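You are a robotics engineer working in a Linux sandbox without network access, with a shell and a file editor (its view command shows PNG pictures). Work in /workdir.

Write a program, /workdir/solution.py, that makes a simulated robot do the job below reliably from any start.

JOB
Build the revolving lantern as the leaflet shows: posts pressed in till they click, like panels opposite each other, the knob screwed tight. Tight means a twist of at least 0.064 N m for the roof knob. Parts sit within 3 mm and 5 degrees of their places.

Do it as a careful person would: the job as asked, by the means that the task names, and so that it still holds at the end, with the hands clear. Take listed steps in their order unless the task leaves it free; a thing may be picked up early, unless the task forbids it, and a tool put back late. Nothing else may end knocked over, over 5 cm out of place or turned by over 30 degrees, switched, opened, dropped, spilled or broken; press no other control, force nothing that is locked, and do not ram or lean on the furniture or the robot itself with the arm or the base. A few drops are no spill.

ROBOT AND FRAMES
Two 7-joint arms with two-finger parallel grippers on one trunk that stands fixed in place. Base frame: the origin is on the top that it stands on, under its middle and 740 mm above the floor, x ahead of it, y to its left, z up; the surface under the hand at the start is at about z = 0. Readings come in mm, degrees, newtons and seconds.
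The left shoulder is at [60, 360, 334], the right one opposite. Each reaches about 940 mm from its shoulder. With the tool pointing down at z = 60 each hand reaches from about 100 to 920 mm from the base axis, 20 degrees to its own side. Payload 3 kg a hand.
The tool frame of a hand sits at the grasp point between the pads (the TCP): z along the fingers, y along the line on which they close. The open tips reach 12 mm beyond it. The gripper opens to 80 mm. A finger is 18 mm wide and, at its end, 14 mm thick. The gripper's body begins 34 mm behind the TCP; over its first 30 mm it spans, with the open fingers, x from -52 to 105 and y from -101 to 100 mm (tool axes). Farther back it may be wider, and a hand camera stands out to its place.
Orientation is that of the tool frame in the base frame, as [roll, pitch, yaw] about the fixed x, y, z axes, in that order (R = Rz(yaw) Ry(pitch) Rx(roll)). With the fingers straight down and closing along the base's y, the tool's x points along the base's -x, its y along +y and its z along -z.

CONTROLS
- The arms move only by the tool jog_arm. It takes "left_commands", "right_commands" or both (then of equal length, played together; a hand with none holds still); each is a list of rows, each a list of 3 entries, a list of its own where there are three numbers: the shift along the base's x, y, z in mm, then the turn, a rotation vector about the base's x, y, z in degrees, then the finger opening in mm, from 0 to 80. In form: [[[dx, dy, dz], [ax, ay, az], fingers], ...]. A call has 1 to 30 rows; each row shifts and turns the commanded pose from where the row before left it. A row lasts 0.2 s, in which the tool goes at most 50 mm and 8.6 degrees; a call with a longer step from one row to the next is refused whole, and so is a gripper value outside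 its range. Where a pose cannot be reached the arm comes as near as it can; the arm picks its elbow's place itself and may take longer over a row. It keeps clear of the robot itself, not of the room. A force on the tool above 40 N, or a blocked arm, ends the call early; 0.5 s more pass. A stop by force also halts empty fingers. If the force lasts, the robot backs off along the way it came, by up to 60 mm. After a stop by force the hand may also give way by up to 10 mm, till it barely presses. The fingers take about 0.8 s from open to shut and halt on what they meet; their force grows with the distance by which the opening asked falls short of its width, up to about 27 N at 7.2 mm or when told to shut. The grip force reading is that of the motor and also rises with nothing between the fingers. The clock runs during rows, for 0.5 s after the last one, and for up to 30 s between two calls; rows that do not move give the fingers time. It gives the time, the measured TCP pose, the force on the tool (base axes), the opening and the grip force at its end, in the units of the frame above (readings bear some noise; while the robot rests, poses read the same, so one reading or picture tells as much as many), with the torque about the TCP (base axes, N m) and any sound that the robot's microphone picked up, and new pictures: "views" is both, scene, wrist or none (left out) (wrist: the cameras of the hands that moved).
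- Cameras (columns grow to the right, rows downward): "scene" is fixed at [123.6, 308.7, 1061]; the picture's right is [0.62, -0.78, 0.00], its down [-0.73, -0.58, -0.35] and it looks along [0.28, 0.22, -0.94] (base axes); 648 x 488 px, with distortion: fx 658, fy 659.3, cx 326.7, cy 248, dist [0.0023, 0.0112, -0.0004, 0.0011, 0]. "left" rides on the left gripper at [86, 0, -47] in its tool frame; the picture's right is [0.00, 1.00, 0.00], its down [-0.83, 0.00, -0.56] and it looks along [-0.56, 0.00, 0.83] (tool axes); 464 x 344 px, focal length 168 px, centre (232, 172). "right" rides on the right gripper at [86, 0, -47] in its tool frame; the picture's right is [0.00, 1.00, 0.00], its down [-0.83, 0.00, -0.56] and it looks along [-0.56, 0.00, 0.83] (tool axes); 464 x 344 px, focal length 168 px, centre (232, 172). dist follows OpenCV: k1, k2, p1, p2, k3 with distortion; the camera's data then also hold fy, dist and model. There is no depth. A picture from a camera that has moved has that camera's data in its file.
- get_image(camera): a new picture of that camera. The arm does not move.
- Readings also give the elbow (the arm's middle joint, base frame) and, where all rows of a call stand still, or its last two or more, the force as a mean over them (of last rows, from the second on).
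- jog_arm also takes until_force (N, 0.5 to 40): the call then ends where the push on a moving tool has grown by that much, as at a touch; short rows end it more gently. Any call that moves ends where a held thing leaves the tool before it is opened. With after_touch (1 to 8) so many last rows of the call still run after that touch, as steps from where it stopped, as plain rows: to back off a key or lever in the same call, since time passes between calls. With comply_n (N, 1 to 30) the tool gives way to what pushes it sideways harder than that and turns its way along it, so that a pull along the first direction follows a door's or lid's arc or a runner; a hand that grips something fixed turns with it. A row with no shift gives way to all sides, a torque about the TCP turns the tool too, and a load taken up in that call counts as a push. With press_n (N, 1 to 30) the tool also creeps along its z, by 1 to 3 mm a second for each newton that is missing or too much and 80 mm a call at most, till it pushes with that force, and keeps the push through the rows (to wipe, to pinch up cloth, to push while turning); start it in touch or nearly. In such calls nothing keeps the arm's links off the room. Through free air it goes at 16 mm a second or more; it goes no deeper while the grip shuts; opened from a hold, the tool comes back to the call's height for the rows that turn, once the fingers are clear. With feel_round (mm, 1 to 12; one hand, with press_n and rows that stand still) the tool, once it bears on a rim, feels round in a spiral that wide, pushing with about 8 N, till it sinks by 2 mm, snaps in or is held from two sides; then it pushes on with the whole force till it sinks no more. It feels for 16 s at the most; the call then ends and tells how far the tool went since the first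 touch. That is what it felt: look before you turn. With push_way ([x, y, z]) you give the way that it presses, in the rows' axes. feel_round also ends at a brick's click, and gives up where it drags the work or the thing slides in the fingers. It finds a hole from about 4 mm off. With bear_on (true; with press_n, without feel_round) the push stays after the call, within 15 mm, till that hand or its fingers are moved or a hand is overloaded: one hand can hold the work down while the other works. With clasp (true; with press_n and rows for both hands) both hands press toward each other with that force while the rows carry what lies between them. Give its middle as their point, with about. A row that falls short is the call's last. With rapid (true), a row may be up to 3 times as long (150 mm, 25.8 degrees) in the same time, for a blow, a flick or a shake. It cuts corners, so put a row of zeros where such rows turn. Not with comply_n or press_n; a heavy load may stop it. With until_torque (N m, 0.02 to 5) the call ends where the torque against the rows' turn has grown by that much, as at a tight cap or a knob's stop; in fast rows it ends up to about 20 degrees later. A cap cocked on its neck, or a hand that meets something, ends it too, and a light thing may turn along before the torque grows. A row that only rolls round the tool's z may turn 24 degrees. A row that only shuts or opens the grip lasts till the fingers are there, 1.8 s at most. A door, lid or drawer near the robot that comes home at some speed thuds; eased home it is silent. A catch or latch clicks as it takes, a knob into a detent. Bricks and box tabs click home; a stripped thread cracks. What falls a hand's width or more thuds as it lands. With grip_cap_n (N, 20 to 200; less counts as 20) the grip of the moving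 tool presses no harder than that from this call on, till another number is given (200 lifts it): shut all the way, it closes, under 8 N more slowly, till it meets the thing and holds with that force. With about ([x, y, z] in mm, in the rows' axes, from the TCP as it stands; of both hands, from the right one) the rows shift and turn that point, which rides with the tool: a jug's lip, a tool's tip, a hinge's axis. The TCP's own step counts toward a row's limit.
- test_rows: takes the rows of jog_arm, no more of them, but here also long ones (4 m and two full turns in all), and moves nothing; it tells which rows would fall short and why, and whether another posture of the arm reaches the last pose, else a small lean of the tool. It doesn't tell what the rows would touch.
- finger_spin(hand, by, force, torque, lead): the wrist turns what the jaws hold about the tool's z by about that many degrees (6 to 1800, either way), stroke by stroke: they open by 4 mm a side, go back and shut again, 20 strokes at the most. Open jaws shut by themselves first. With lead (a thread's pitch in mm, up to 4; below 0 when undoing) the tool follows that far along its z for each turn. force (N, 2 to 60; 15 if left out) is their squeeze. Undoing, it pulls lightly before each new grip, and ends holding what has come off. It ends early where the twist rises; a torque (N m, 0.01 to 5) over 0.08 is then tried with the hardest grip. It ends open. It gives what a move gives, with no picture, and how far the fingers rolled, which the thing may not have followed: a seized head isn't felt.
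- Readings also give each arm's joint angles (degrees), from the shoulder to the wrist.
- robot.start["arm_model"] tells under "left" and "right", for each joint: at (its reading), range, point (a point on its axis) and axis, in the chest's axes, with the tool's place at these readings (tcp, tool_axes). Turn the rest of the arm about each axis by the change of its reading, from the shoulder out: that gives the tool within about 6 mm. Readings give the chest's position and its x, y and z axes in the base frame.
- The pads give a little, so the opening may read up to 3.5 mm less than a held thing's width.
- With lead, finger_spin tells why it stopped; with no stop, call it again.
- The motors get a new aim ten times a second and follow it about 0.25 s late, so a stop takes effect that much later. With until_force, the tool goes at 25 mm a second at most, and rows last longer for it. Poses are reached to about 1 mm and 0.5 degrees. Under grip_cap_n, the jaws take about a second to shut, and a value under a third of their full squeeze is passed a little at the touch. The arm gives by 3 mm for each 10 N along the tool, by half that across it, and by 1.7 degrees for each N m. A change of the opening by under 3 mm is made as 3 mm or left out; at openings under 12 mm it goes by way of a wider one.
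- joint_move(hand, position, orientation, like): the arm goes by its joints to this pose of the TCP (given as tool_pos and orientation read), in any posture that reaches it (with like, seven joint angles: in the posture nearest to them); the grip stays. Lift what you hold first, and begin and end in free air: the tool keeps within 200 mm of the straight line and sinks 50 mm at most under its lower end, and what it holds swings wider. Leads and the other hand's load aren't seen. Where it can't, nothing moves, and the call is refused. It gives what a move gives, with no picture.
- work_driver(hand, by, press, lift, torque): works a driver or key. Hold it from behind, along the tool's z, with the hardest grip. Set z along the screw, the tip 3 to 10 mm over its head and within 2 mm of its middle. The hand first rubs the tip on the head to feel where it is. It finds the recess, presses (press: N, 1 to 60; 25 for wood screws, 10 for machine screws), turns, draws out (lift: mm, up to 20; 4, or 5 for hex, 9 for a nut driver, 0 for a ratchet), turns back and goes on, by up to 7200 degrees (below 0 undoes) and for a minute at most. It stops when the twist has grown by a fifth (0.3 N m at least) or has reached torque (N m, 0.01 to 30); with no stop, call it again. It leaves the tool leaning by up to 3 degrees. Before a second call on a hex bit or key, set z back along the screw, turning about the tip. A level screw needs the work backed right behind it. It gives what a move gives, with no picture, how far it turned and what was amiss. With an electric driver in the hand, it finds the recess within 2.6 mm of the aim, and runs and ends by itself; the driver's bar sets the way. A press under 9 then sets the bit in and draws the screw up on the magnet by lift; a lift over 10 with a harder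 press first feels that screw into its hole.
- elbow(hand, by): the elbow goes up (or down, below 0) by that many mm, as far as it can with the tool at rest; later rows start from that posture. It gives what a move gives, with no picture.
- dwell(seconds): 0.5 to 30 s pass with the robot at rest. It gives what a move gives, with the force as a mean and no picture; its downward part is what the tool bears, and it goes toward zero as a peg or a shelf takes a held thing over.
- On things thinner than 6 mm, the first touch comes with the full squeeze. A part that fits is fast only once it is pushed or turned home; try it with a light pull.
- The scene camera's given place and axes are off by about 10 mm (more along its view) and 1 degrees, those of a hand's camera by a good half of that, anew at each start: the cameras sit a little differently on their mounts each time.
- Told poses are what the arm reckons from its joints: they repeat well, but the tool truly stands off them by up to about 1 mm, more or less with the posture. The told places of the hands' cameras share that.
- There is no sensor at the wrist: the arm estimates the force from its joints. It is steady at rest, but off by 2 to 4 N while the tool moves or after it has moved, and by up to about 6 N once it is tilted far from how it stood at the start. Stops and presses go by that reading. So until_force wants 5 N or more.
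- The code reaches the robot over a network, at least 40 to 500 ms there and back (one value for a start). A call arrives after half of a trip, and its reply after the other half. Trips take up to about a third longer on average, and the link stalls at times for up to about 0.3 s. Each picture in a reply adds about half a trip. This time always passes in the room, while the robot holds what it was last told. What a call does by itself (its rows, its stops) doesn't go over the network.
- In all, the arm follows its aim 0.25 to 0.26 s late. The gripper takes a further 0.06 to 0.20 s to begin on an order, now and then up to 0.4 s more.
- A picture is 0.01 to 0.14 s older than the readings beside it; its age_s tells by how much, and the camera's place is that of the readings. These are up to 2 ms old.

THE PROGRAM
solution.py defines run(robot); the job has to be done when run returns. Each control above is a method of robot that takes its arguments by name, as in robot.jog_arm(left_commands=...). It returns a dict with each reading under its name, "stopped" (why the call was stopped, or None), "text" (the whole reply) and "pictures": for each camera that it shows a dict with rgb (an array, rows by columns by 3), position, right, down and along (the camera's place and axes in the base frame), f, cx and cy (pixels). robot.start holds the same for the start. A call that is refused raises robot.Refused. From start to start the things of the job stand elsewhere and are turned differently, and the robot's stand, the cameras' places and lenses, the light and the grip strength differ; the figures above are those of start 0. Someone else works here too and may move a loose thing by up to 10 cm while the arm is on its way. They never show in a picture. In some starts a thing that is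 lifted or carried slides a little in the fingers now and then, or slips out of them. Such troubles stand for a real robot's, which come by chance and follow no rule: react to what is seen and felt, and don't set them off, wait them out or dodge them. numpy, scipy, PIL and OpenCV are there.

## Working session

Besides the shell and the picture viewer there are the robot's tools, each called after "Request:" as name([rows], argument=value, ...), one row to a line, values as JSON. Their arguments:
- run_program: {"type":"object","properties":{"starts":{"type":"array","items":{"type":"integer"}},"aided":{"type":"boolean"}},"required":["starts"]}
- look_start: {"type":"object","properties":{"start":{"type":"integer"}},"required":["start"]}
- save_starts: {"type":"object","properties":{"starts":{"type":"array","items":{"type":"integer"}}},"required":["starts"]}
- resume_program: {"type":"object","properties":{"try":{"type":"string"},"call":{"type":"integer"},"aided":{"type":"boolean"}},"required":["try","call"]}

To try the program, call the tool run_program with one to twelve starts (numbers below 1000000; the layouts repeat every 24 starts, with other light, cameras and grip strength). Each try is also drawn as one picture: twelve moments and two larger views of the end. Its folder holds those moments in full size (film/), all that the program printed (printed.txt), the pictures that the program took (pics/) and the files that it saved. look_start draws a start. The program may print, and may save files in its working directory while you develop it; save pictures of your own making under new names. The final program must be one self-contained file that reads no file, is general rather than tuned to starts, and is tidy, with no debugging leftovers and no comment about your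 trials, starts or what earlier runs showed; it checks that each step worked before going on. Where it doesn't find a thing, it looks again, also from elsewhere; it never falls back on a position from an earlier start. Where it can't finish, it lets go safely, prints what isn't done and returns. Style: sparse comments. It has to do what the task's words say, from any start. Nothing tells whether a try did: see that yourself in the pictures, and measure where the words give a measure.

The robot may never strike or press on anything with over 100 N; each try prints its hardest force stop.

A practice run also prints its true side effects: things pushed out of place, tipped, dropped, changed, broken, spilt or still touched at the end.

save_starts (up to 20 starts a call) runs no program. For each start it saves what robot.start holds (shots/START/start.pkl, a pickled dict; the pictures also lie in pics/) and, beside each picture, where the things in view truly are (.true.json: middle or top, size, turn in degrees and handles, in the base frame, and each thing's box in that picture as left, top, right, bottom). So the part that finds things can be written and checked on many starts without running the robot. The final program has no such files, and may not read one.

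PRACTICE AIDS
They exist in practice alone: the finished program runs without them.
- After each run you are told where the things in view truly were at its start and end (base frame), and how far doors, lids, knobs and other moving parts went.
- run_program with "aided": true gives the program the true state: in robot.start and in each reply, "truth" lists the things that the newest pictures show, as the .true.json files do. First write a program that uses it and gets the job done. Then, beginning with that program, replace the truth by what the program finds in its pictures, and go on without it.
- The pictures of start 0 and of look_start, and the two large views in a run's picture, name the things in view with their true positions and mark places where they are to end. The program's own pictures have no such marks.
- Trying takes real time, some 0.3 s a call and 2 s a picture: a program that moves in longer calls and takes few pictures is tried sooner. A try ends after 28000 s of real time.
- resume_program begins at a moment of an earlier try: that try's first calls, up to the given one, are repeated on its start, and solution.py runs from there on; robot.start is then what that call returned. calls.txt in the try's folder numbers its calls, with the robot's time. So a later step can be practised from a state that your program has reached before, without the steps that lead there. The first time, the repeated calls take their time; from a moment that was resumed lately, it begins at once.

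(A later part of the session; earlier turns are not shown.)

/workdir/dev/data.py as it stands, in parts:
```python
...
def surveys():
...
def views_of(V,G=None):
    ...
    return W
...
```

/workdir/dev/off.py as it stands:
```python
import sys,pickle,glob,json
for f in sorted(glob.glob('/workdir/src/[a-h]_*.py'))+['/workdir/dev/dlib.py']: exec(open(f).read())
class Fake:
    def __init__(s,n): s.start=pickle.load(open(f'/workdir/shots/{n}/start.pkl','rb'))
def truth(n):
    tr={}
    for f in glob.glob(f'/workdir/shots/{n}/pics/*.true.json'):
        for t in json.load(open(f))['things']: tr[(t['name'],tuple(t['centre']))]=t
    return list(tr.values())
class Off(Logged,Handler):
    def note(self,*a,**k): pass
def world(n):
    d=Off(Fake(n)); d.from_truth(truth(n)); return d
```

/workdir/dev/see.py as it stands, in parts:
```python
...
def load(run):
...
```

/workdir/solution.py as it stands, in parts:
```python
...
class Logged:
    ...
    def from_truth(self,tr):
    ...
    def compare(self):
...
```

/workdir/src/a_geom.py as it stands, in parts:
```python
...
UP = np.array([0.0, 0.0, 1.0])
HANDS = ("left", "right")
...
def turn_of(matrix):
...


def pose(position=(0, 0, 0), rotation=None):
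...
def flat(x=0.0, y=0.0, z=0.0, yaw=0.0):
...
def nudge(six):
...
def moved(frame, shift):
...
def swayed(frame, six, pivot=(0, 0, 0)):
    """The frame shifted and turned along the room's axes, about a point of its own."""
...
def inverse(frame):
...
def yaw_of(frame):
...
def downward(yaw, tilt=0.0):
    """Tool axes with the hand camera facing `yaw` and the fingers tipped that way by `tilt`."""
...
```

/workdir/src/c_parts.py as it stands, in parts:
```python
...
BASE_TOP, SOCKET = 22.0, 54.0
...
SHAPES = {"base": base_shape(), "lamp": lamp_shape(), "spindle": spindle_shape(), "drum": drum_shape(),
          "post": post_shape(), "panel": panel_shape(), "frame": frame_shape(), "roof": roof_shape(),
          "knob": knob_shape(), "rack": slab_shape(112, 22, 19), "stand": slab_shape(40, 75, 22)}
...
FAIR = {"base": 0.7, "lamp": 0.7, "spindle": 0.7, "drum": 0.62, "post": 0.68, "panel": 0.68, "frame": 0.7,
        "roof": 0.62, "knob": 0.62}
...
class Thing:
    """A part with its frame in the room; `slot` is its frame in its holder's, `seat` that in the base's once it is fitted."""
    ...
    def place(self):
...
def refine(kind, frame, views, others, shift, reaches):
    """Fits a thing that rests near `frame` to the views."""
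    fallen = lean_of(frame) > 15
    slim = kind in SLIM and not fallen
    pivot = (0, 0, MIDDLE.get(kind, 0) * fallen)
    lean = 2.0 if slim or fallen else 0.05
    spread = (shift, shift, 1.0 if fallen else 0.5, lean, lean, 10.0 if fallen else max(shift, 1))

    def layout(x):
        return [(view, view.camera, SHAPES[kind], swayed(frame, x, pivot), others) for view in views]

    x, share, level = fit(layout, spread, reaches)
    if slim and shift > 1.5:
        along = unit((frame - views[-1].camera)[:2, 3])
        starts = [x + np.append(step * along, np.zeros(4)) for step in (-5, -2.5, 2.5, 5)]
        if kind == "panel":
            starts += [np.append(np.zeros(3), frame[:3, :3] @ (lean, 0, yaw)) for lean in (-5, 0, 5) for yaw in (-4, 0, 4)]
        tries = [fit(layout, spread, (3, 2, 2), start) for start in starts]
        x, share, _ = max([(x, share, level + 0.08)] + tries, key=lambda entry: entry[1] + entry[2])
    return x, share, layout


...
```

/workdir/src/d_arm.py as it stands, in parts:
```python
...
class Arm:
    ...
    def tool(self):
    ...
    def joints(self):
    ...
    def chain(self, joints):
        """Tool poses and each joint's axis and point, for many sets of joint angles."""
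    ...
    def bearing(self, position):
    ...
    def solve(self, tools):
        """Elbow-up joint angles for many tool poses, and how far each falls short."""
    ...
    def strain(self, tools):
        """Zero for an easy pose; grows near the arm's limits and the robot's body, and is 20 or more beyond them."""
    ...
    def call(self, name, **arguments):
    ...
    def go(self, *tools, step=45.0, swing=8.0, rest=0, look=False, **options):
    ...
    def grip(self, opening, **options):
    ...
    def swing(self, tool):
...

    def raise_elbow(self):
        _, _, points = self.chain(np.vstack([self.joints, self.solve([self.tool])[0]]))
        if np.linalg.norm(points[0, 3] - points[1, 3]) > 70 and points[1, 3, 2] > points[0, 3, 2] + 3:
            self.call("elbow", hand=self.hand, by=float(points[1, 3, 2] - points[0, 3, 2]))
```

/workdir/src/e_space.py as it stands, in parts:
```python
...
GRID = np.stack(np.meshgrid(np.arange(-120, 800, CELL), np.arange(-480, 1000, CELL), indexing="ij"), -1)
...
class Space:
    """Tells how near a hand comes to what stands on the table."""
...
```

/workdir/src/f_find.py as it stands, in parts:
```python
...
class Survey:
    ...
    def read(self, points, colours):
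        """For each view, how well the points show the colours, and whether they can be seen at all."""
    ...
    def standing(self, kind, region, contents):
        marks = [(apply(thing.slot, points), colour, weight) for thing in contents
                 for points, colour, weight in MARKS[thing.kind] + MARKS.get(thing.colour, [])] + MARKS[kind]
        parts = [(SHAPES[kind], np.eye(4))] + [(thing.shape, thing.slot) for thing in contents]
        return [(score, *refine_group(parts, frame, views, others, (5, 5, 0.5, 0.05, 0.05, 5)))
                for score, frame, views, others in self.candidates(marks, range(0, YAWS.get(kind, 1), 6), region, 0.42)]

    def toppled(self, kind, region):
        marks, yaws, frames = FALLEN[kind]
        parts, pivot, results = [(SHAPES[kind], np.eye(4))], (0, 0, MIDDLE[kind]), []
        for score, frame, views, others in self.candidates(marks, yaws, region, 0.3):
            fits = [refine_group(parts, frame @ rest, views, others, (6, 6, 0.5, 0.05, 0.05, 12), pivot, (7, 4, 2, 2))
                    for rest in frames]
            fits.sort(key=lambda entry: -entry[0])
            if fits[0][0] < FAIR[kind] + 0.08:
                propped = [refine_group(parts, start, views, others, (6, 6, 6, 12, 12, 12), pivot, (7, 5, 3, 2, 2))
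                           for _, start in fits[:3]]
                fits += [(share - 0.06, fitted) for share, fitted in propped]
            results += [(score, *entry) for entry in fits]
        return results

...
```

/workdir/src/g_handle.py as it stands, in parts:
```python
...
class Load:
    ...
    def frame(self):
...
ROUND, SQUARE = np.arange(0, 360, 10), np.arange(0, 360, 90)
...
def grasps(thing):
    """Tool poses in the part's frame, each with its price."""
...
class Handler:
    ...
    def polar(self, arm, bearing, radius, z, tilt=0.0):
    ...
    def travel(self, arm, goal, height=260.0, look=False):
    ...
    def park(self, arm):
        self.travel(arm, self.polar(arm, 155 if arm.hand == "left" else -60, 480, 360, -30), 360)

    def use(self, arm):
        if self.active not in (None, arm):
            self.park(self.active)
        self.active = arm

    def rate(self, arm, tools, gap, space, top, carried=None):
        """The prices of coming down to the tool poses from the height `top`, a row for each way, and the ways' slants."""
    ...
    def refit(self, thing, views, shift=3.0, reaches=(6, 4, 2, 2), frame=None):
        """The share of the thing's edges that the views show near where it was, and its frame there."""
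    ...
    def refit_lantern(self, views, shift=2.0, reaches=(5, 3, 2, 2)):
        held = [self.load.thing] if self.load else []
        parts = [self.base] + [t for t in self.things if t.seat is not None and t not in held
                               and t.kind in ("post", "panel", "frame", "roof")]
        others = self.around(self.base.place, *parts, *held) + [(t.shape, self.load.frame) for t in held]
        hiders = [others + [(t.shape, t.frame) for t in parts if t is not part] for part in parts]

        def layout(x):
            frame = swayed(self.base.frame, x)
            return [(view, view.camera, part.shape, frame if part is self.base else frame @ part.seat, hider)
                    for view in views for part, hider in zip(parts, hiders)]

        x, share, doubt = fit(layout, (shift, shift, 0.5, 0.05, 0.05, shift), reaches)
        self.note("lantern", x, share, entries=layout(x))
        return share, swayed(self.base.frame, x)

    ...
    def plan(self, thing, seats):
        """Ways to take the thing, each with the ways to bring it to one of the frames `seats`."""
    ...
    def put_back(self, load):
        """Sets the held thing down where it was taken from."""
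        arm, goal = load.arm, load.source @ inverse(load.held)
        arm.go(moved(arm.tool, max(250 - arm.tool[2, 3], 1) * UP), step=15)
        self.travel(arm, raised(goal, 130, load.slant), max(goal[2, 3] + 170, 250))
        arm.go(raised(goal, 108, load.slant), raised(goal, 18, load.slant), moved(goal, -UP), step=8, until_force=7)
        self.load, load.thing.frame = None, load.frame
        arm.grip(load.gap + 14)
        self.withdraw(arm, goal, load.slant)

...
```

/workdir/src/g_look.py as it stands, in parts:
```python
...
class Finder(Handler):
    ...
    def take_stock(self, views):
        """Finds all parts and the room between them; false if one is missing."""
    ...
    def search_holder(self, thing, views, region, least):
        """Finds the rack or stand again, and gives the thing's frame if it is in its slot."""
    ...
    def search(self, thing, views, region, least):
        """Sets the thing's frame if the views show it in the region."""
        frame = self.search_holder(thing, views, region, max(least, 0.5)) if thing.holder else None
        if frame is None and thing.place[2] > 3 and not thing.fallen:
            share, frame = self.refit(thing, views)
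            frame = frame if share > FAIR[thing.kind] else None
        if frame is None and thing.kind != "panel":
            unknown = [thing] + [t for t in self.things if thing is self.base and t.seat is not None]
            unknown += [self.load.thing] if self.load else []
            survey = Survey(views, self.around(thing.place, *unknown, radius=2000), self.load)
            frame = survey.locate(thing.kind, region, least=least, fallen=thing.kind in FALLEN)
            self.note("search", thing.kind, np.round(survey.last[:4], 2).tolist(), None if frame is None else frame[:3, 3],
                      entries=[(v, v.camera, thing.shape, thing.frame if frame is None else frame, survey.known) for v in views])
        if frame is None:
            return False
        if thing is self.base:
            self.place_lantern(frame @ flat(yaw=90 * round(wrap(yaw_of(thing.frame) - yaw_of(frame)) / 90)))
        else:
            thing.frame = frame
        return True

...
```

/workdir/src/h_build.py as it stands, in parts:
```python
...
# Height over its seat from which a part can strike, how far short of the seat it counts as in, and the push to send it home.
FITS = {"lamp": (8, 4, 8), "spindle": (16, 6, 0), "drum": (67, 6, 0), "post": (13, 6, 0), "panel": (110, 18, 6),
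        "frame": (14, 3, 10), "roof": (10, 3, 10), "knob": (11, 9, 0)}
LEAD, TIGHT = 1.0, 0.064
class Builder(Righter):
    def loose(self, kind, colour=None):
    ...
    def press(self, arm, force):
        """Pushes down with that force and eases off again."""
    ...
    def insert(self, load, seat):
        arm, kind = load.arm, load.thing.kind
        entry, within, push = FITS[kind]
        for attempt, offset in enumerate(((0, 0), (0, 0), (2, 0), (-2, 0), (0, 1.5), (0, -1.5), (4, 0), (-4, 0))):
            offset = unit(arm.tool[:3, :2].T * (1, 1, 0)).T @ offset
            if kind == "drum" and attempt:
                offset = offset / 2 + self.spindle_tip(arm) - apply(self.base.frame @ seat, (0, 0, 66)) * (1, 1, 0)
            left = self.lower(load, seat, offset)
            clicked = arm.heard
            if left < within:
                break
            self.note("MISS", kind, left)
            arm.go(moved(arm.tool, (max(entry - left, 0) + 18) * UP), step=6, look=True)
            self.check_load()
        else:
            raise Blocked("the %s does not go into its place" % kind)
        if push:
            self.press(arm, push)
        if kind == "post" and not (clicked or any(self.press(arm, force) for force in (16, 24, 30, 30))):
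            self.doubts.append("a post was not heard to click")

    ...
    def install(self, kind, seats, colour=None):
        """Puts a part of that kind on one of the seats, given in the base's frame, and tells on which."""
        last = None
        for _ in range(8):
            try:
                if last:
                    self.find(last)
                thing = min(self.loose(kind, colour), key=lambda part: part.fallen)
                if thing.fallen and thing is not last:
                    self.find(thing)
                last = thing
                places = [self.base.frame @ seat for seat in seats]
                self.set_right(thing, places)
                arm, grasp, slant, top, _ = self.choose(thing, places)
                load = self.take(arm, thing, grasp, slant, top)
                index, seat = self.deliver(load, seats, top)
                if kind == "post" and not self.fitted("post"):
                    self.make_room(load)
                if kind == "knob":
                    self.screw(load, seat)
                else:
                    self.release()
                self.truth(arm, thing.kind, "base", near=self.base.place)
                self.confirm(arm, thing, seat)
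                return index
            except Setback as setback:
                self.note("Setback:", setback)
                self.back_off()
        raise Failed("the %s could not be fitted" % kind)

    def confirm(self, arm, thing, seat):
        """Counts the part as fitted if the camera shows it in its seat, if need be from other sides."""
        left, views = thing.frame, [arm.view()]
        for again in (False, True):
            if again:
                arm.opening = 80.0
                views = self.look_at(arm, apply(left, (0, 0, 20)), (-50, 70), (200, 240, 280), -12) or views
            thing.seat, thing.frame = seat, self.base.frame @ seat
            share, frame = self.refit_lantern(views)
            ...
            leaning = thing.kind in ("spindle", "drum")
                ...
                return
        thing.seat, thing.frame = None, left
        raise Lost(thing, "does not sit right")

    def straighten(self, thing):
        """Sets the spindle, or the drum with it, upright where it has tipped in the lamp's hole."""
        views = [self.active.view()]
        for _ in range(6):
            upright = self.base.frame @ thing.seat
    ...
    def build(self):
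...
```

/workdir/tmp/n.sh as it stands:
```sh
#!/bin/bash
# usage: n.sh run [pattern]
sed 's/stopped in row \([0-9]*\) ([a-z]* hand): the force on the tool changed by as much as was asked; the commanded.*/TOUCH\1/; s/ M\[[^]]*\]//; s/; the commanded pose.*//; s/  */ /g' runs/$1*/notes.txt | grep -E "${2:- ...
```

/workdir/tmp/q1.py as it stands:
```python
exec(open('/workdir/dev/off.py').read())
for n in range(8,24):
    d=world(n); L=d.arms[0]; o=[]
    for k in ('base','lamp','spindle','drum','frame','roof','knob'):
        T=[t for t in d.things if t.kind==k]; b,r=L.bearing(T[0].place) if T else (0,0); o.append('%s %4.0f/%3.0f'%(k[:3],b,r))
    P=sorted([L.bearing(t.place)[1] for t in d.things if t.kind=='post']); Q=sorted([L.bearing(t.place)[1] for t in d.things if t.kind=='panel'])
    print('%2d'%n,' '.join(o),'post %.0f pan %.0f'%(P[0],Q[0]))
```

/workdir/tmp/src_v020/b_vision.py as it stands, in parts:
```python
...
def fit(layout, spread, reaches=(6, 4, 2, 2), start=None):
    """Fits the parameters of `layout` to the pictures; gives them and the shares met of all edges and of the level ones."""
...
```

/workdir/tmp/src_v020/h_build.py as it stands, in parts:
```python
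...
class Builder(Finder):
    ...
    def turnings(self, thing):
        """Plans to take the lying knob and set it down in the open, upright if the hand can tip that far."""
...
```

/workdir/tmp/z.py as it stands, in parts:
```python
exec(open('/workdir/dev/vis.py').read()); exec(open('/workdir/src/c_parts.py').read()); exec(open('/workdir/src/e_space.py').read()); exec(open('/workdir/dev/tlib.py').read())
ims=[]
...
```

```bash
cd /workdir; grep -n "^down" runs/024_start29/notes.txt | cut -c1-600; grep -c "  no " runs/024_start29/notes.txt; grep -B3 -A22 "seat lamp" runs/024_start29/notes.txt | cut -c1-120;  grep -n "t=\|^[0-9]" runs/024_start29/calls.txt | tail -5 | cut -c1-300; python3 tmp/q1.py | head -30
```

```text
34:down [-0.23  0.17  0.2 ] l t215 [146.3 543.8  26.3] F[ 0.1 -0.8  0.4] M[0.06, 0.18, -0.02] gap 51.8/0 
84:down [ -8.24   0.22 -34.31] l t319 [285.4 380.6 143.7] F[-1.  -0.4  0.1] M[-0.03, -0.07, 0.02] gap 26.5/0 left hand out of reach, approached as far as the arm can: row 3 (row 3: the arm would meet the robot's body; short by 8.0 mm and 0.0 degrees)
25
    truth round lamp [214.0, -11.0, 26.0] -1.00 0 [14.0, 38.0]
#14 lantern [-0.24  0.06  0.24  0.01  0.01  0.03] 1.00
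#15 refit lamp [-0.13  0.54  0.63 -0.    0.   -0.  ] 0.98
seat lamp 0.98 [ 0.17 -0.53  0.63] [ 0. -0. -0.]
  no right 3.23 tilt 12 yaw -35 [0. 0.] short: row 9, 10, 11, 12, 13, 14, 15, 16, 17, 18 (row 9: the arm would meet the 
  no right 3.46 tilt 0 yaw -5 [0. 0.] short: row 12, 13, 14, 15, 16, 17 (row 12: the arm would meet the other arm; short
  no right 4.06 tilt 0 yaw 25 [0. 0.] short: row 13, 14, 15, 16, 17, 18 (row 13: the arm would meet the other arm; short
  no right 5.56 tilt 0 yaw -145 [0. 0.] short: row 12, 13, 14, 15, 16, 18 (row 12: the arm would meet the other arm; sho
  no right 5.66 tilt 12 yaw 35 [ 0.46 -0.78] short: row 14, 15, 16 (row 14: the arm would meet the other arm; short by 8
  no right 4.06 tilt 0 yaw -35 [0. 0.] short: row 12, 13, 14, 15, 16, 17 (row 12: the arm would meet the other arm; shor
  no right 5.06 tilt 0 yaw -15 [ 0.46 -0.78] short: row 13, 15 (row 13: the arm would meet the other arm; short by 12.0 
  no right 6.36 tilt 0 yaw -145 [ 0.46 -0.78] short: row 13, 15 (row 13: the arm would meet the other arm; short by 25.0
  no right 4.86 tilt 12 yaw 35 [0. 0.] short: row 11, 12, 13, 14, 15, 16, 17, 18, 19 (row 11: the arm would meet the oth
  no right 6.36 tilt 0 yaw -45 [ 0.46 -0.78] short: row 13, 15 (row 13: the arm would meet the other arm; short by 12.0 
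  no right 5.06 tilt 0 yaw 15 [ 0.46 -0.78] short: row 14, 16 (row 14: the arm would meet the other arm; short by 12.0 m
  no right 9.39 tilt 12 yaw 155 [0. 0.] short: row 9, 10, 11, 12, 13, 14, 15, 16, 17, 18 (row 9: the arm would meet the 
  no right 6.50 tilt 12 yaw -145 [0. 0.] short: row 12, 13, 14, 15, 16 (row 12: the arm would meet the other arm; short 
  no right 4.36 tilt 12 yaw 15 [0. 0.] short: row 12, 13, 14, 15, 16, 17, 18, 19 (row 12: the arm would meet the other a
  no right 11.28 tilt 24 yaw 75 [0. 0.] short: row 11, 12, 13, 14, 15, 19, 20 (row 11: the arm would meet the other arm;
  no right 5.56 tilt 0 yaw -45 [0. 0.] short: row 12, 13, 14, 15, 16, 17 (row 12: the arm would meet the other arm; shor
  no right 9.80 tilt 12 yaw 165 [0. 0.] short: row 9, 10, 11, 12, 13, 14, 15, 16, 17, 18 (row 9: the arm would meet the 
  no right 6.37 tilt 0 yaw 35 [ 0.46 -0.78] short: row 14, 16 (row 14: the arm would meet the other arm; short by 12.0 m
  no right 4.81 tilt 12 yaw -25 [0. 0.] short: row 10, 11, 12, 13, 14, 15, 16, 17, 18 (row 10: the arm would meet the ot
  no right 8.10 tilt 12 yaw -145 [ 0.45 -0.78] short: row 13, 14, 15 (row 13: the arm would meet the other arm; short by
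  no right 8.88 tilt 12 yaw -55 [ 0.46 -0.77] short: row 12, 13, 14, 15, 16 (row 12: the arm would meet the other arm; s
  no right 12.39 tilt 24 yaw 65 [0.31 0.85] short: row 13, 14, 15, 16, 17, 18, 19, 20 (row 13: the arm would meet the ot
266:266 400.2 s jog_arm
267:267 401.6 s jog_arm
268:268 402.0 s test_rows
269:269 405.7 s jog_arm
270:270 407.9 s jog_arm
 8 bas  -48/343 lam   39/179 spi   27/273 dru  -29/448 fra   -6/186 roo   -3/387 kno    0/  0 post 312 pan 298
 9 bas  -72/440 lam   -2/546 spi  -23/282 dru  -54/557 fra  -70/243 roo  -38/443 kno    9/141 post 323 pan 293
10 bas  -66/460 lam    5/188 spi  -35/156 dru  -51/557 fra  -48/322 roo  -32/453 kno  -74/217 post 195 pan 385
11 bas  -68/430 lam    9/438 spi  -24/190 dru  -55/581 fra  -57/279 roo  -39/495 kno   15/192 post 234 pan 411
12 bas  -41/250 lam   59/324 spi   47/280 dru  -16/397 fra   18/204 roo    8/388 kno   76/289 post 312 pan 480
13 bas  -75/484 lam -103/132 spi  -24/278 dru  -58/549 fra  -54/341 roo  -40/503 kno   24/172 post 318 pan 327
14 bas  -44/216 lam   72/310 spi   62/240 dru  -30/427 fra   21/223 roo    3/381 kno   21/466 post 265 pan 485
15 bas  -41/267 lam   33/585 spi   52/247 dru  -25/394 fra   11/188 roo    6/362 kno   67/275 post 279 pan 429
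16 bas  -64/411 lam   35/141 spi   -9/184 dru  -46/615 fra  -46/253 roo  -29/449 kno  -80/182 post 229 pan 300
17 bas  -70/474 lam    3/200 spi  -29/206 dru  -53/574 fra  -52/305 roo  -36/482 kno  -15/457 post 246 pan 344
18 bas  -70/479 lam  -53/144 spi  -22/233 dru  -54/690 fra  -57/303 roo  -34/450 kno   -8/158 post 276 pan 404
19 bas  -43/234 lam   76/217 spi   47/310 dru  -20/406 fra    6/225 roo   15/395 kno   59/180 post 341 pan 389
20 bas  -58/581 lam   14/182 spi  -31/175 dru  -48/467 fra  -59/330 roo  -32/427 kno   -2/450 post 215 pan 267
21 bas  -75/494 lam   12/212 spi  -28/229 dru  -54/637 fra  -56/334 roo  -38/446 kno  -51/132 post 267 pan 327
22 bas  -75/541 lam  -14/242 spi  -51/162 dru  -52/678 fra  -68/318 roo  -42/497 kno  -13/152 post 195 pan 401
23 bas  -72/485 lam   16/188 spi  -23/297 dru  -54/610 fra  -75/260 roo  -33/474 kno  -50/309 post 341 pan 306
```

```bash
cd /workdir; cat runs/024_start31/printed.txt | tail -5; head -c 1500 runs/024_start31/calls.txt; grep -n "stopped" runs/024_start31/notes.txt | grep -v "changed by as much" | cut -c1-300; tmp/n.sh 024_start31 | grep -E "^==|^in |^press|dragged|^down" | cut -c1-120
```

```text
1 1.3 s jog_arm
2 2.7 s jog_arm
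3 3.1 s test_rows
4 9.8 s jog_arm
5 11.1 s jog_arm
6 11.4 s test_rows
7 14.2 s jog_arm
8 15.7 s jog_arm
9 16.1 s test_rows
10 18.5 s jog_arm
11 20.5 s elbow
12 21.9 s jog_arm
13 22.3 s test_rows
14 29.9 s jog_arm
15 31.0 s jog_arm
16 33.0 s jog_arm
17 33.4 s test_rows
18 40.2 s jog_arm
19 43.2 s jog_arm
20 44.6 s jog_arm
21 45.2 s test_rows
22 48.3 s jog_arm
23 49.7 s jog_arm
24 50.1 s test_rows
25 53.7 s jog_arm
26 56.0 s jog_arm
27 63.7 s test_rows
28 64.1 s test_rows
29 70.2 s jog_arm
30 71.7 s elbow
31 74.1 s jog_arm
32 74.7 s test_rows
33 75.2 s test_rows
34 79.7 s jog_arm
35 81.7 s jog_arm
36 82.3 s test_rows
37 82.7 s test_rows
38 87.1 s jog_arm
39 89.3 s jog_arm
40 89.8 s test_rows
41 97.5 s jog_arm
42 103.1 s jog_arm
43 104.5 s elbow
44 106.6 s jog_arm
45 107.0 s test_rows
46 107.4 s test_rows
47 114.9 s jog_arm
48 116.2 s elbow
49 118.6 s jog_arm
50 119.2 s test_rows
51 119.6 s test_rows
52 124.1 s jog_arm
53 126.2 s jog_arm
54 126.7 s test_rows
55 127.1 s test_rows
56 131.6 s jog_arm
57 133.6 s jog_arm
58 143.5 s test_rows
59 150.5 s jog_arm
60 153.6 s jog_arm
61 154.8 s jog_arm
62 155.2 s test_rows
63 155.6 s test_rows
64 156.1 s test_rows
65 164.0 s jog_arm
66 165.5 s jog_arm
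67 167.5 s jog_arm
68 169.2 s jog_arm
69 172.8 s jog_arm
70 176.1 s jog_arm
71 177.8 s jog_arm
72 179.6 s jog_arm
73 181.6 s jog_arm
74 182.1 s test_rows
75 182.6 s test_rows
76 186.7 s jog_arm
77 188.1 s elbow
78 189.9 s jog_arm
79 193.1 s jog_arm
80 194.9 s 41:press 14.10 l t200 [183.   43.7  36.4] F[ 1.8 -1.4  0.8] M[0.23, -0.1, -0.02] gap 35.0/24 stopped in row 3 (left hand): the force on the tool passed its limit at 54 N (the readings are from after the stop); the commanded pose is now the measured one
== left 2.05 tilt 12 yaw -180 [0. 0.] 
down [-0.54 -0.23 0.11] l t176 [525.7 403.7 21.4] F[ 1.9 -0.3 2. ] gap 52.1/0 
== left 0.00 tilt 12 yaw 109 [0. 0.] 
in 13.79 l t197 [183.3 43.4 36.1] F[ 2.3 -2.5 2.6] gap 35.0/24 TOUCH5
press 14.10 l t200 [183. 43.7 36.4] F[ 1.8 -1.4 0.8] gap 35.0/24 stopped in row 3 (left hand): the force on the tool pas
== right 7.35 tilt 12 yaw -18 [ 0.39 -0.81] 
down [ 0.12 -0.46 0.43] r t252 [241.8 358.8 107.5] F[-0.8 -0.6 0.4] gap 26.0/0 
== right 0.00 tilt 12 yaw 10 [0. 0.] 
in 20.33 r t272 [183.6 46.3 123.4] F[ 1.1 -0.1 0.7] gap 2.8/24 TOUCH6
== right 0.00 tilt 3 yaw -151 [0. 0.] 
down [-0.52 0.06 -0.04] r t301 [184.9 45.4 94.1] F[ 1. -0.2 -0.1] gap 26.0/0 
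== right 0.85 tilt 0 yaw -140 [0. 0.] 
down [0.28 0.03 0.5 ] r t322 [378.6 -60.1 37.6] F[-0.2 -1.5 1. ] gap 75.6/0 
== right 2.35 tilt 0 yaw -111 [0. 0.] 
in 56.08 r t343 [181.7 44.9 95.5] F[ 1. -0.7 2. ] gap 56.4/14 TOUCH17
== right 0.25 tilt 0 yaw 2 [0. 0.] 
down [0.5 0.31 0. ] r t368 [285.6 359.3 112.4] F[ 0.4 -1.1 1. ] gap 36.3/0 
== right 0.00 tilt 0 yaw -61 [0. 0.] 
in 8.06 r t387 [203.5 118.9 116.7] F[ 0.7 -1.4 1.9] gap 18.0/24 TOUCH6
press 7.96 r t389 [203.5 119.6 116.6] F[-0.2 -3.5 17. ] gap 18.0/24 
== right 0.50 tilt 0 yaw 2 [0. 0.] 
down [-0.14 -0.1 0.17] r t416 [329.9 359.6 112.3] F[ 0.5 -0.5 0.2] gap 36.0/0 
== right 0.25 tilt 0 yaw -61 [0. 0.] 
in 8.16 r t435 [255.8 24.4 116.7] F[ 0.2 -0.8 0.8] gap 18.0/24 TOUCH6
press 6.96 r t438 [255.5 24.9 115.5] F[-3.1 -2.9 17.4] gap 18.0/24 heard: snap
== right 1.39 tilt 10 yaw 2 [0. 0.] 
down [-0.56 -0.62 0.56] r t462 [374.8 360.3 112. ] F[ 1.2 -1.6 -0.3] gap 36.0/0 
== right 0.30 tilt 10 yaw -150 [0. 0.] 
in 6.93 r t483 [161.3 -29. 114.9] F[ 1.8 -1.2 -0.2] gap 18.0/24 heard: snap | TOUCH6
== right 7.06 tilt 35 yaw 2 [0. 0.] 
down [-0.59 -0.17 0.57] r t509 [421. 360.6 112.6] F[ 1.3 -1.6 0.8] gap 36.0/0 
== right 4.11 tilt 35 yaw -151 [0. 0.] 
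in 8.36 r t531 [107.1 64.1 117.1] F[0. 0.3 1.7] gap 18.0/24 TOUCH6
press 8.06 r t534 [108. 65.4 116.8] F[-1.5 -2.5 15.9] gap 18.0/24 
press 6.66 r t538 [107.6 65.1 115.4] F[-1.3 -6.1 22.5] gap 18.0/24 heard: snap
== left 8.83 tilt 0 yaw 107 [0. 0.] 
down [0.39 0.7 0.66] l t579 [348.4 469.2 104.3] F[ 2. -2.6 0. ] gap 18.0/0 
== left 0.25 tilt 0 yaw 30 [0. 0.] 
in 21.18 l t604 [208.2 -3.5 121.3] F[ 2.2 -0.6 0.4] gap 3.1/24 TOUCH25
press 21.18 l t606 [208.1 -3.8 121.3] F[ 1.9 -0.7 6.7] gap 3.1/24 
== left 10.87 tilt 0 yaw 107 [0. 0.] 
down [-0.13 0.42 0.17] l t632 [386.5 480. 104.4] F[ 0.4 -0.9 0.4] gap 18.0/0 
== left 6.04 tilt 1 yaw 30 [0. 0.] 
in 19.55 l t657 [153.9 90.5 121.2] F[ 3.7 -1.2 -0.3] gap 3.1/24 TOUCH25
press 19.55 l t659 [153.6 90.2 121.2] F[3.7 0.8 4.6] gap 3.1/24 
== left 5.04 tilt 10 yaw 107 [0. 0.] 
down [ 0.07 -0.13 0.14] l t685 [424.6 493.2 105. ] F[2.5 0.6 1.7] gap 18.0/0 
== left 0.95 tilt 10 yaw 120 [0. 0.] 
in 21.17 l t710 [227.9 69.7 122.5] F[0.8 1.4 6.9] gap 3.1/23 TOUCH25
press 20.97 l t712 [228.1 69.5 122.3] F[0.8 1.4 6.9] gap 3.1/24 
```

```bash
cd /workdir; cat tmp/q1.py | head -30; cat tmp/q2.py | head -50; cat dev/off.py | head -70
```

```text
exec(open('/workdir/dev/off.py').read())
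for n in range(8,24):
    d=world(n); L=d.arms[0]; o=[]
    for k in ('base','lamp','spindle','drum','frame','roof','knob'):
        T=[t for t in d.things if t.kind==k]; b,r=L.bearing(T[0].place) if T else (0,0); o.append('%s %4.0f/%3.0f'%(k[:3],b,r))
    P=sorted([L.bearing(t.place)[1] for t in d.things if t.kind=='post']); Q=sorted([L.bearing(t.place)[1] for t in d.things if t.kind=='panel'])
    print('%2d'%n,' '.join(o),'post %.0f pan %.0f'%(P[0],Q[0]))
exec(open('/workdir/dev/off.py').read())
d=world(int(sys.argv[1])); k=sys.argv[2]; t=[t for t in d.things if t.kind==k][0]; sp=d.space(t); L=d.arms[int(sys.argv[3])]
print([(o.kind,o.place[:2].round()) for o in d.things if apart(o.frame,t.frame)<230])
for g,price in grasps(k):
    H=[t.frame@flat(yaw=y)@g for y in ROUND]; own=L.strain(H); c=sp.cost(L,H,GRIPS[k][2])
    ok=np.flatnonzero(own<20)
    if len(ok): print('%.1f tilt %.0f'%(price,180-lean_of(g)),' '.join('%d:%.0f/%.0f'%(ROUND[i],own[i],c[i]) for i in ok))
import sys,pickle,glob,json
for f in sorted(glob.glob('/workdir/src/[a-h]_*.py'))+['/workdir/dev/dlib.py']: exec(open(f).read())
class Fake:
    def __init__(s,n): s.start=pickle.load(open(f'/workdir/shots/{n}/start.pkl','rb'))
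def truth(n):
    tr={}
    for f in glob.glob(f'/workdir/shots/{n}/pics/*.true.json'):
        for t in json.load(open(f))['things']: tr[(t['name'],tuple(t['centre']))]=t
    return list(tr.values())
class Off(Logged,Handler):
    def note(self,*a,**k): pass
def world(n):
    d=Off(Fake(n)); d.from_truth(truth(n)); return d
```

```bash
cd /workdir; cat > tmp/q5.py <<'E'
exec(open('/workdir/dev/off.py').read())
class B(Logged,Builder):
    def note(self,*a,**k): pass
for n in range(24):
    d=B(Fake(n)); d.from_truth(truth(n)); L,R=d.arms; b=d.base
    sp=Space(np.zeros(GRID.shape[:2],np.float32),d.clutter)
    out=[]
    for arm in (L,):
        row=[]
        for yaw in SQUARE:
            seat=b.frame@flat(yaw=yaw)@flat(0,SOCKET,BASE_TOP); H=[seat@flat(yaw=y)@g for g,p in grasps(Thing('panel',np.eye(4))) for y in (0,180)]
            pr=d.rate(arm,H,15,sp,280)[0][0]; row.append(pr.min())
        out.append(np.round(row))
    K=[[a.strain([b.frame@pose((0,0,210),downward(y))])[0] for y in range(0,360,30)] for a in d.arms]
    print('%2d'%n,b.place[:2],'yaw %4.0f'%yaw_of(b.frame),'mast %.0f L %.0f R %.0f'%(np.hypot(*b.place[:2]),L.bearing(b.place)[1],R.bearing(b.place)[1]),out,np.round(K[0]).astype(int))
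E
python3 tmp/q5.py
```

```text
 0 [344. 285.] yaw -150 mast 447 L 294 R 705 [array([0., 0., 2., 3.])] [ 4  4  4  4  4  4  4  5  7 33  7  5]
 1 [326. -86.] yaw -101 mast 337 L 519 R 382 [array([0., 0., 0., 0.])] [ 0  0  0  0  1  4 28  3  0  0  0  0]
 2 [240. -70.] yaw  135 mast 250 L 466 R 341 [array([0., 0., 0., 0.])] [ 0  0  0  0  0  0  0  0  1 24 27  2]
 3 [241. -12.] yaw  -99 mast 241 L 414 R 392 [array([0., 0., 0., 0.])] [ 0  0  0  0  1 25 27  2  0  0  0  0]
 4 [228. -90.] yaw   80 mast 245 L 480 R 318 [array([0., 0., 0., 0.])] [26  2  0  0  0  0  0  0  0  0  2 26]
 5 [214. -11.] yaw  -74 mast 214 L 402 R 381 [array([0., 0., 0., 0.])] [ 0  0  0  1 25 27  2  0  0  0  0  0]
 6 [306. -74.] yaw  -85 mast 315 L 499 R 377 [array([0., 0., 0., 0.])] [ 0  0  0  0  2 27 25  1  0  0  0  0]
 7 [182.  47.] yaw -151 mast 188 L 336 R 425 [array([0., 0., 6., 4.])] [ 1  1  1  1  1  1  3 28 25  2  1  1]
 8 [292. 107.] yaw   95 mast 311 L 343 R 521 [array([0., 0., 0., 0.])] [28  3  1  0  0  0  0  0  0  0  1 25]
 9 [198. -58.] yaw   99 mast 206 L 440 R 332 [array([0., 0., 0., 0.])] [ 3  0  0  0  0  0  0  0  0  1 24 27]
10 [245. -61.] yaw -159 mast 252 L 460 R 352 [array([0., 0., 0., 0.])] [ 0  0  0  0  0  0  1 25 26  2  0  0]
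11 [219. -39.] yaw  179 mast 222 L 430 R 358 [array([0., 0., 0., 1.])] [ 0  0  0  0  0  0  0  2 27 25  1  0]
12 [250. 197.] yaw   64 mast 318 L 250 R 589 [array([99.,  1.,  2.,  3.])] [11 36 11  8  7  7  7  7  7  7  7  8]
13 [ 182. -108.] yaw  111 mast 212 L 484 R 280 [array([0., 0., 0., 0.])] [ 1  0  0  0  0  0  0  0  0  2 27 25]
14 [216. 210.] yaw -136 mast 301 L 216 R 591 [array([ 6.,  5., 99.,  5.])] [30 30 30 30 30 30 32 36 37 32 31 30]
15 [261. 185.] yaw  -43 mast 320 L 267 R 581 [array([ 1., 99.,  1.,  1.])] [ 6  6  6  8 32 32  8  6  6  6  6  6]
16 [239. -10.] yaw -177 mast 239 L 411 R 393 [array([0., 0., 0., 0.])] [ 0  0  0  0  0  0  0  2 27 25  1  0]
17 [226. -84.] yaw  166 mast 241 L 474 R 322 [array([0., 0., 0., 0.])] [ 0  0  0  0  0  0  0  1 25 27  2  0]
18 [223. -90.] yaw   65 mast 240 L 479 R 315 [array([0., 0., 0., 0.])] [29  3  1  0  0  0  0  0  0  0  1  3]
19 [232. 201.] yaw  107 mast 307 L 234 R 587 [array([ 6.,  2.,  2., 99.])] [34 30 29 29 29 29 29 29 29 29 30 34]
20 [ 370. -132.] yaw   89 mast 393 L 581 R 385 [array([0., 0., 0., 0.])] [26  2  0  0  0  0  0  0  0  0  1 25]
21 [ 186. -118.] yaw  -65 mast 220 L 494 R 273 [array([0., 0., 0., 0.])] [ 0  0  0  3 28 24  1  0  0  0  0  0]
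22 [ 199. -163.] yaw   -6 mast 257 L 541 R 241 [array([0., 0., 0., 0.])] [ 0  3 27 24  1  0  0  0  0  0  0  0]
23 [ 207. -102.] yaw -148 mast 231 L 485 R 297 [array([0., 0., 0., 0.])] [ 0  0  0  0  0  1  3 29  3  1  0  0]
```

```bash
cd /workdir; ls runs/024_start29/film; cat runs/024_start29/calls.txt | sed -n '100,175p' | tr '\n' ';'; python3 - <<'E'
import pickle
S=pickle.load(open('/workdir/shots/5/start.pkl','rb'))
print(S['arm_model']['left'])
E
```

```text
00_0s.png
01_21s.png
02_51s.png
03_72s.png
04_97s.png
05_128s.png
06_158s.png
07_203s.png
08_240s.png
09_281s.png
10_357s.png
11_408s.png
100 227.6 s jog_arm;101 229.4 s jog_arm;102 232.5 s jog_arm;103 234.4 s jog_arm;104 236.5 s jog_arm;105 238.9 s jog_arm;106 240.1 s jog_arm;107 241.4 s jog_arm;108 243.2 s jog_arm;109 246.1 s test_rows;110 252.9 s jog_arm;111 258.3 s jog_arm;112 259.9 s elbow;113 261.1 s jog_arm;114 261.4 s test_rows;115 261.7 s test_rows;116 262.0 s test_rows;117 262.2 s test_rows;118 262.6 s test_rows;119 262.9 s test_rows;120 263.1 s test_rows;121 263.4 s test_rows;122 263.8 s test_rows;123 264.0 s test_rows;124 264.3 s test_rows;125 264.6 s test_rows;126 264.9 s test_rows;127 265.2 s test_rows;128 265.5 s test_rows;129 265.8 s test_rows;130 266.1 s test_rows;131 266.4 s test_rows;132 266.7 s test_rows;133 266.9 s test_rows;134 267.3 s test_rows;135 267.6 s test_rows;136 267.8 s test_rows;137 268.1 s test_rows;138 268.4 s test_rows;139 268.7 s test_rows;140 269.0 s test_rows;141 269.2 s test_rows;142 269.7 s test_rows;143 269.9 s test_rows;144 270.2 s test_rows;145 270.5 s test_rows;146 270.9 s test_rows;147 271.2 s test_rows;148 271.4 s test_rows;149 271.7 s test_rows;150 272.1 s test_rows;151 272.3 s test_rows;152 272.6 s test_rows;153 272.9 s test_rows;154 273.2 s test_rows;155 273.5 s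 test_rows;156 273.8 s test_rows;157 274.0 s test_rows;158 274.4 s test_rows;159 274.7 s test_rows;160 274.9 s test_rows;161 275.2 s test_rows;162 275.6 s test_rows;163 275.8 s test_rows;164 276.1 s test_rows;165 276.4 s test_rows;166 276.7 s test_rows;167 277.0 s test_rows;168 277.3 s test_rows;169 277.6 s test_rows;170 277.9 s test_rows;171 278.2 s test_rows;172 278.5 s test_rows;173 278.8 s test_rows;174 279.1 s test_rows;175 279.4 s test_rows;{'at': [-3.05, -57.77, -13.78, 160.92, -11.96, 76.39, -7.65], 'range': [[-164.0, 164.0], [-99.0, 99.0], [-164.0, 164.0], [6.0, 174.0], [-164.0, 164.0], [-33.0, 179.0], [-209.0, 119.0]], 'point': [[60.0, 360.0, 0.0], [60.0, 360.0, 0.0], [-206.9, 345.8, 168.6], [-165.3, 367.7, 236.4], [221.2, 436.8, 224.3], [221.2, 436.8, 224.3], [308.3, 448.5, 117.3]], 'axis': [[0.0, 0.0, -1.0], [-0.0531, 0.9986, 0.0], [0.8447, 0.0449, -0.5334], [-0.1785, 0.9631, -0.2014], [-0.9632, -0.1292, 0.2356], [-0.133, 0.9911, -0.0001], [0.0003, 0.0001, 1.0]], 'slides': [False, False, False, False, False, False, False], 'tcp': [308.3, 448.4, 17.3], 'tool_axes': [[-1.0, 0.0001, 0.0003], [0.0001, 1.0, -0.0001], [-0.0003, -0.0001, -1.0]]}
```

View /workdir/runs/024_start29/film.png

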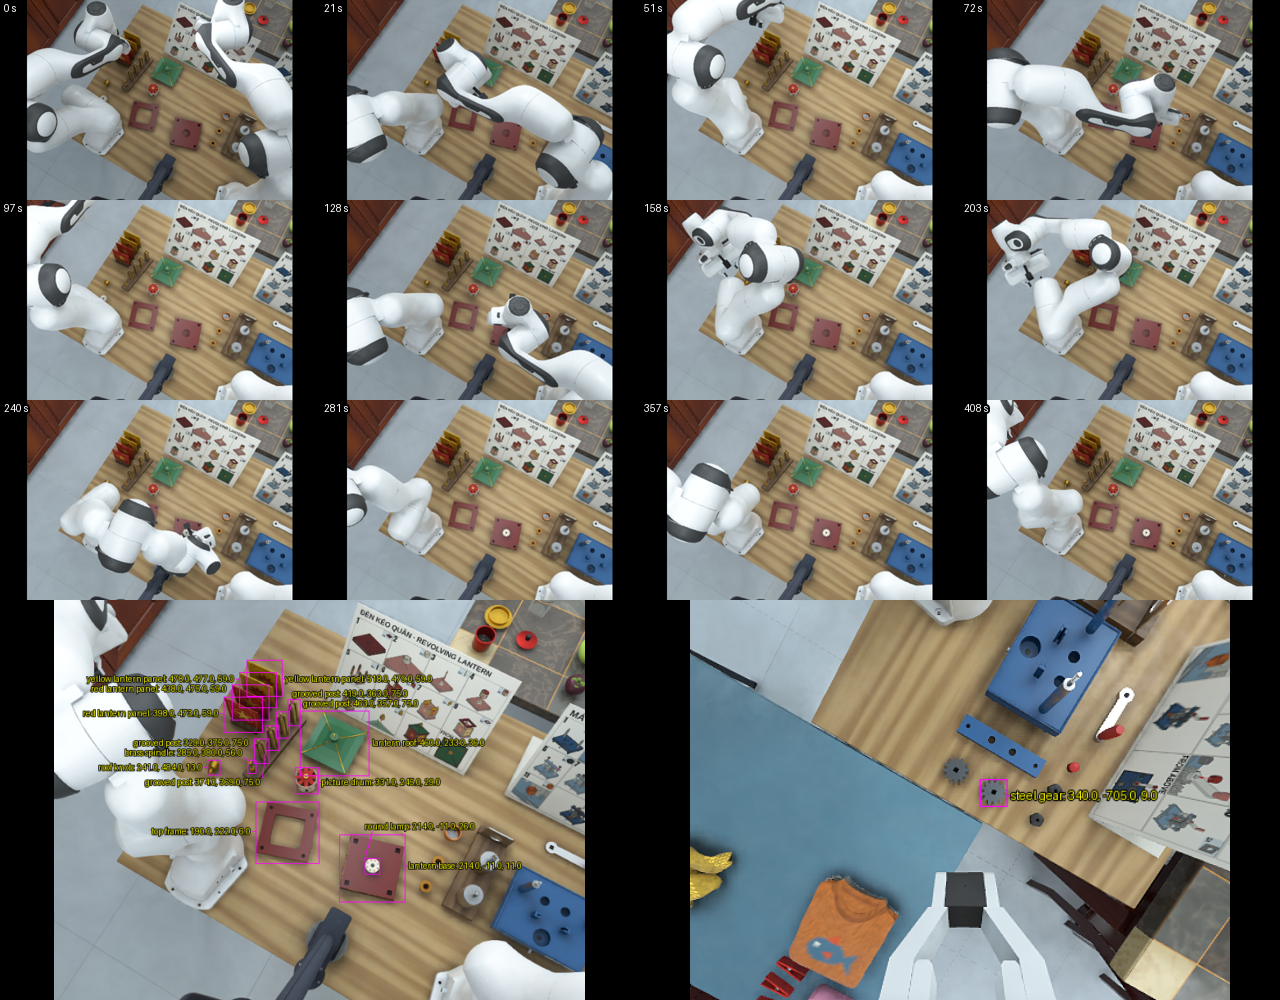

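```bash
cd /workdir; cp -r src tmp/src_v024; python3 - <<'E'
import re
def sub(f,a,b,n=1):
    s=open(f).read(); assert s.count(a)>=1,(f,a); assert n!=1 or s.count(a)==1,(f,a,s.count(a)); open(f,'w').write(s.replace(a,b))
sub('src/f_find.py',"(5, 5, 0.5, 0.05, 0.05, 5)","(5, 5, 0.01, 0.01, 0.01, 5)")
sub('src/f_find.py',"(6, 6, 0.5, 0.05, 0.05, 12)","(6, 6, 0.1, 0.05, 0.05, 12)")
sub('src/c_parts.py',"1.0 if fallen else 0.5, lean","0.6 if fallen else 0.25, lean")
sub('src/g_handle.py',"""        hiders = [others + [(t.shape, t.frame) for t in parts if t is not part] for part in parts]

        def layout(x):
            frame = swayed(self.base.frame, x)
""","""        hiders = [others + [(t.shape, t.frame) for t in parts if t is not part] for part in parts]
        start = moved(self.base.frame, -self.base.place[2] * UP)

        def layout(x):
            frame = swayed(start, x)
""")
sub('src/g_handle.py',"""        x, share, doubt = fit(layout, (shift, shift, 0.5, 0.05, 0.05, shift), reaches)
        self.note("lantern", x, share, entries=layout(x))
        return share, swayed(self.base.frame, x)""","""        x, share, _ = fit(layout, (shift, shift, 0.3, 0.05, 0.05, shift), reaches)
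        self.note("lantern", x, share, entries=layout(x))
        return share, swayed(start, x)""")
sub('src/g_handle.py',"self.load, load.thing.frame = None, load.frame\n        arm.grip(load.gap + 14)","self.load, load.thing.frame = None, load.source\n        arm.grip(load.gap + 14)")
sub('src/g_handle.py',"""        self.travel(arm, self.polar(arm, 155 if arm.hand == "left" else -60, 480, 360, -30), 360)

    def use(self, arm):
        if self.active not in (None, arm):
            self.park(self.active)
        self.active = arm
""","""        self.unwind(arm)
        self.travel(arm, self.polar(arm, 150 if arm.hand == "left" else -60, 480, 360, -30), 360)
        self.unwind(arm)

    def unwind(self, arm):
        \"\"\"Brings an elbow that has swung out back over its shoulder.\"\"\"
        self.note("posture", arm.hand, arm.swivel(), arm.joints.round(), arm.solve([arm.tool])[0][0].round())
        if arm.swivel() > 110 and not self.load:
            arm.go(moved(arm.tool, max(380 - arm.tool[2, 3], 1) * UP))
            bearing, radius = arm.bearing(arm.tool[:3, 3])
            arm.swing(self.polar(arm, bearing, np.clip(radius, 440, 560), 380, -10))
            self.note("UNWOUND", arm.hand, arm.swivel(), arm.joints.round(), arm=arm)

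    def use(self, arm):
        if self.active not in (None, arm):
            self.park(self.active)
        self.active = arm
        self.unwind(arm)
""")
sub('src/d_arm.py',"""    def raise_elbow(self):
        _, _, points = self.chain(np.vstack([self.joints, self.solve([self.tool])[0]]))
        if np.linalg.norm(points[0, 3] - points[1, 3]) > 70 and points[1, 3, 2] > points[0, 3, 2] + 3:
            self.call("elbow", hand=self.hand, by=float(points[1, 3, 2] - points[0, 3, 2]))
""","""    def elbows(self):
        \"\"\"Where the elbow is, and where it would be in the plain posture.\"\"\"
        return self.chain(np.vstack([self.joints, self.solve([self.tool])[0]]))[2][:, 3]

    def swivel(self):
        return float(np.linalg.norm(np.subtract(*self.elbows())))

    def raise_elbow(self):
        now, plain = self.elbows()
        if np.linalg.norm(plain - now) > 70 and plain[2] > now[2] + 3:
            self.call("elbow", hand=self.hand, by=float(plain[2] - now[2]))
""")
sub('src/g_look.py',"""        frame = self.search_holder(thing, views, region, max(least, 0.5)) if thing.holder else None
        if frame is None and thing.place[2] > 3 and not thing.fallen:
            share, frame = self.refit(thing, views)
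            frame = frame if share > FAIR[thing.kind] else None
""","""        frame = None
        if thing.place[2] > 3 and not thing.fallen:
            share, frame = self.refit(thing, views)
            frame = frame if share > FAIR[thing.kind] else None
        if frame is None and thing.holder:
            frame = self.search_holder(thing, views, region, max(least, 0.5))
""")
sub('src/h_build.py',"""                if thing.fallen and thing is not last:""","""                if (thing.fallen or kind == "knob") and thing is not last:""")
sub('src/h_build.py',"""FITS = {"lamp": (8, 4, 8), "spindle": (16, 6, 0), "drum": (67, 6, 0), "post": (13, 6, 0), "panel": (110, 18, 6),
        "frame": (14, 3, 10), "roof": (10, 3, 10), "knob": (11, 9, 0)}""","""FITS = {"lamp": (8, 5, 8), "spindle": (16, 7, 0), "drum": (67, 6, 0), "post": (13, 7, 0), "panel": (110, 18, 6),
        "frame": (14, 7, 10), "roof": (10, 5, 10), "knob": (11, 9, 0)}""")
sub('src/h_build.py',"""        if push:
            self.press(arm, push)""","""        if push and left > 1:
            self.press(arm, push)""")
E
cat > tmp/t5.py <<'E'
import sys; sys.path.insert(0,'/workdir/dev')
exec(open('/workdir/dev/off.py').read())
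import data
D=data.surveys()
def recal(run):
    """recalibrate a logged survey offline"""
    V,L=pickle.load(open(f'/workdir/runs/{run}/log.pkl','rb')); W=data.views_of(V,globals())
    notes=open(f'/workdir/runs/{run}/notes.txt').read().split('\n'); lens={}
    for hand in HANDS:
        idx=[int(l.split()[0][1:]) for l in notes if l.startswith('#') and 'lens '+hand in l][-1]; E=L[idx]
        base=flat(*E[0][3][:2,3],0,yaw_of(E[0][3])); l0=inverse(W[E[0][0]].told)@E[0][1]
        lay=lambda x:[(W[e[0]],W[e[0]].told@nudge(x[:6]),SHAPES['base'],swayed(base,np.array([x[6],x[7],0,0,0,x[8]])),[(SHAPES[a],b) for a,b in e[4] if a]) for e in E]
        x,share,_=fit(lay,(8,8,8,1,1,1,8,8,4),(10,6,4,2,2),np.r_[l0[:3,3],turn_of(l0),0,0,0]); lens[hand]=x[:6]
    s=[int(l.split()[0][1:]) for l in notes if l.startswith('#') and 'survey' in l][0]
    views=[W[e[0]] for e in L[s]]
    for v in views: v.camera=v.told@nudge(lens[v.hand])
    return views
class B(Logged,Builder):
    def note(self,*a,**k):
        if 'OFF' in str(a[0]): print('   ',*a)
def dry(d):
    def inst(kind,seats,colour=None):
        things=d.loose(kind,colour); thing=things[0]
        if thing.fallen:
            P=d.turnings(thing,16); out.append('turn %.0f'%min([p[0] for p in P],default=99)); thing.frame=flat(400,100)
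        P=d.plan(thing,[d.base.frame@s for s in seats]); best=min(P,key=lambda p:p[0]) if P else None
        out.append('%s %s'%(kind[:3],'%.0f%s'%(best[0],best[1].hand[0]) if best else 'NONE'))
        i=int(np.argmin([np.linalg.norm((d.base.frame@s-best[5][0])[:2,3]) for s in seats])) if best and best[5] else 0
        thing.seat=seats[i]; thing.frame=d.base.frame@seats[i]; return i
    out=[]; d.install=inst; d.straighten=lambda t:None; d.build(); return ' '.join(out)
if __name__=='__main__':
  for run in sys.argv[1:]:
    n=int(run.split('start')[1]); d=B(Fake(n%24)); d.robot.start['truth']=pickle.load(open(f'/workdir/runs/{run}/truth.pkl','rb'))
    print(run,d.take_stock(recal(run))); d.compare(); print(dry(d))
E
cd tmp; time python3 t5.py 024_start31 024_start29 024_start33 024_start35
```

```text
024_start31 True
lam 2l spi 7r dru 2r pos 0r pos 1r pos 2r pos 7r pan 9l pan 11l pan 5l pan 99l fra 0r roo 0r turn 27 kno 1r
024_start29 True
        OFF grooved post 11
        OFF grooved post 8
        OFF grooved post 6
        OFF roof knob 7
lam 9l spi 3r dru 2r pos 2r pos 2r pos 1l pos 5l pan 4l pan 5l pan 4l pan 4l fra 0r roo 0l kno NONE
024_start33 True
        OFF round lamp 6
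lam 0l spi 2r dru 3l pos 1r pos 1l pos 1l pos 4l pan 5r pan 6l pan 4l pan 4l fra 1r roo 0l turn 5 kno 1l
024_start35 True
        OFF yellow lantern panel 4
        OFF roof knob 16
lam 4l spi 5r dru 2l pos 1r pos 1r pos 2r pos 3l pan 4l pan 5l pan 4l pan 3l fra 0r roo 0l turn 2 kno 1l
real	1m34.750s
user	1m40.061s
sys	0m0.740s
```

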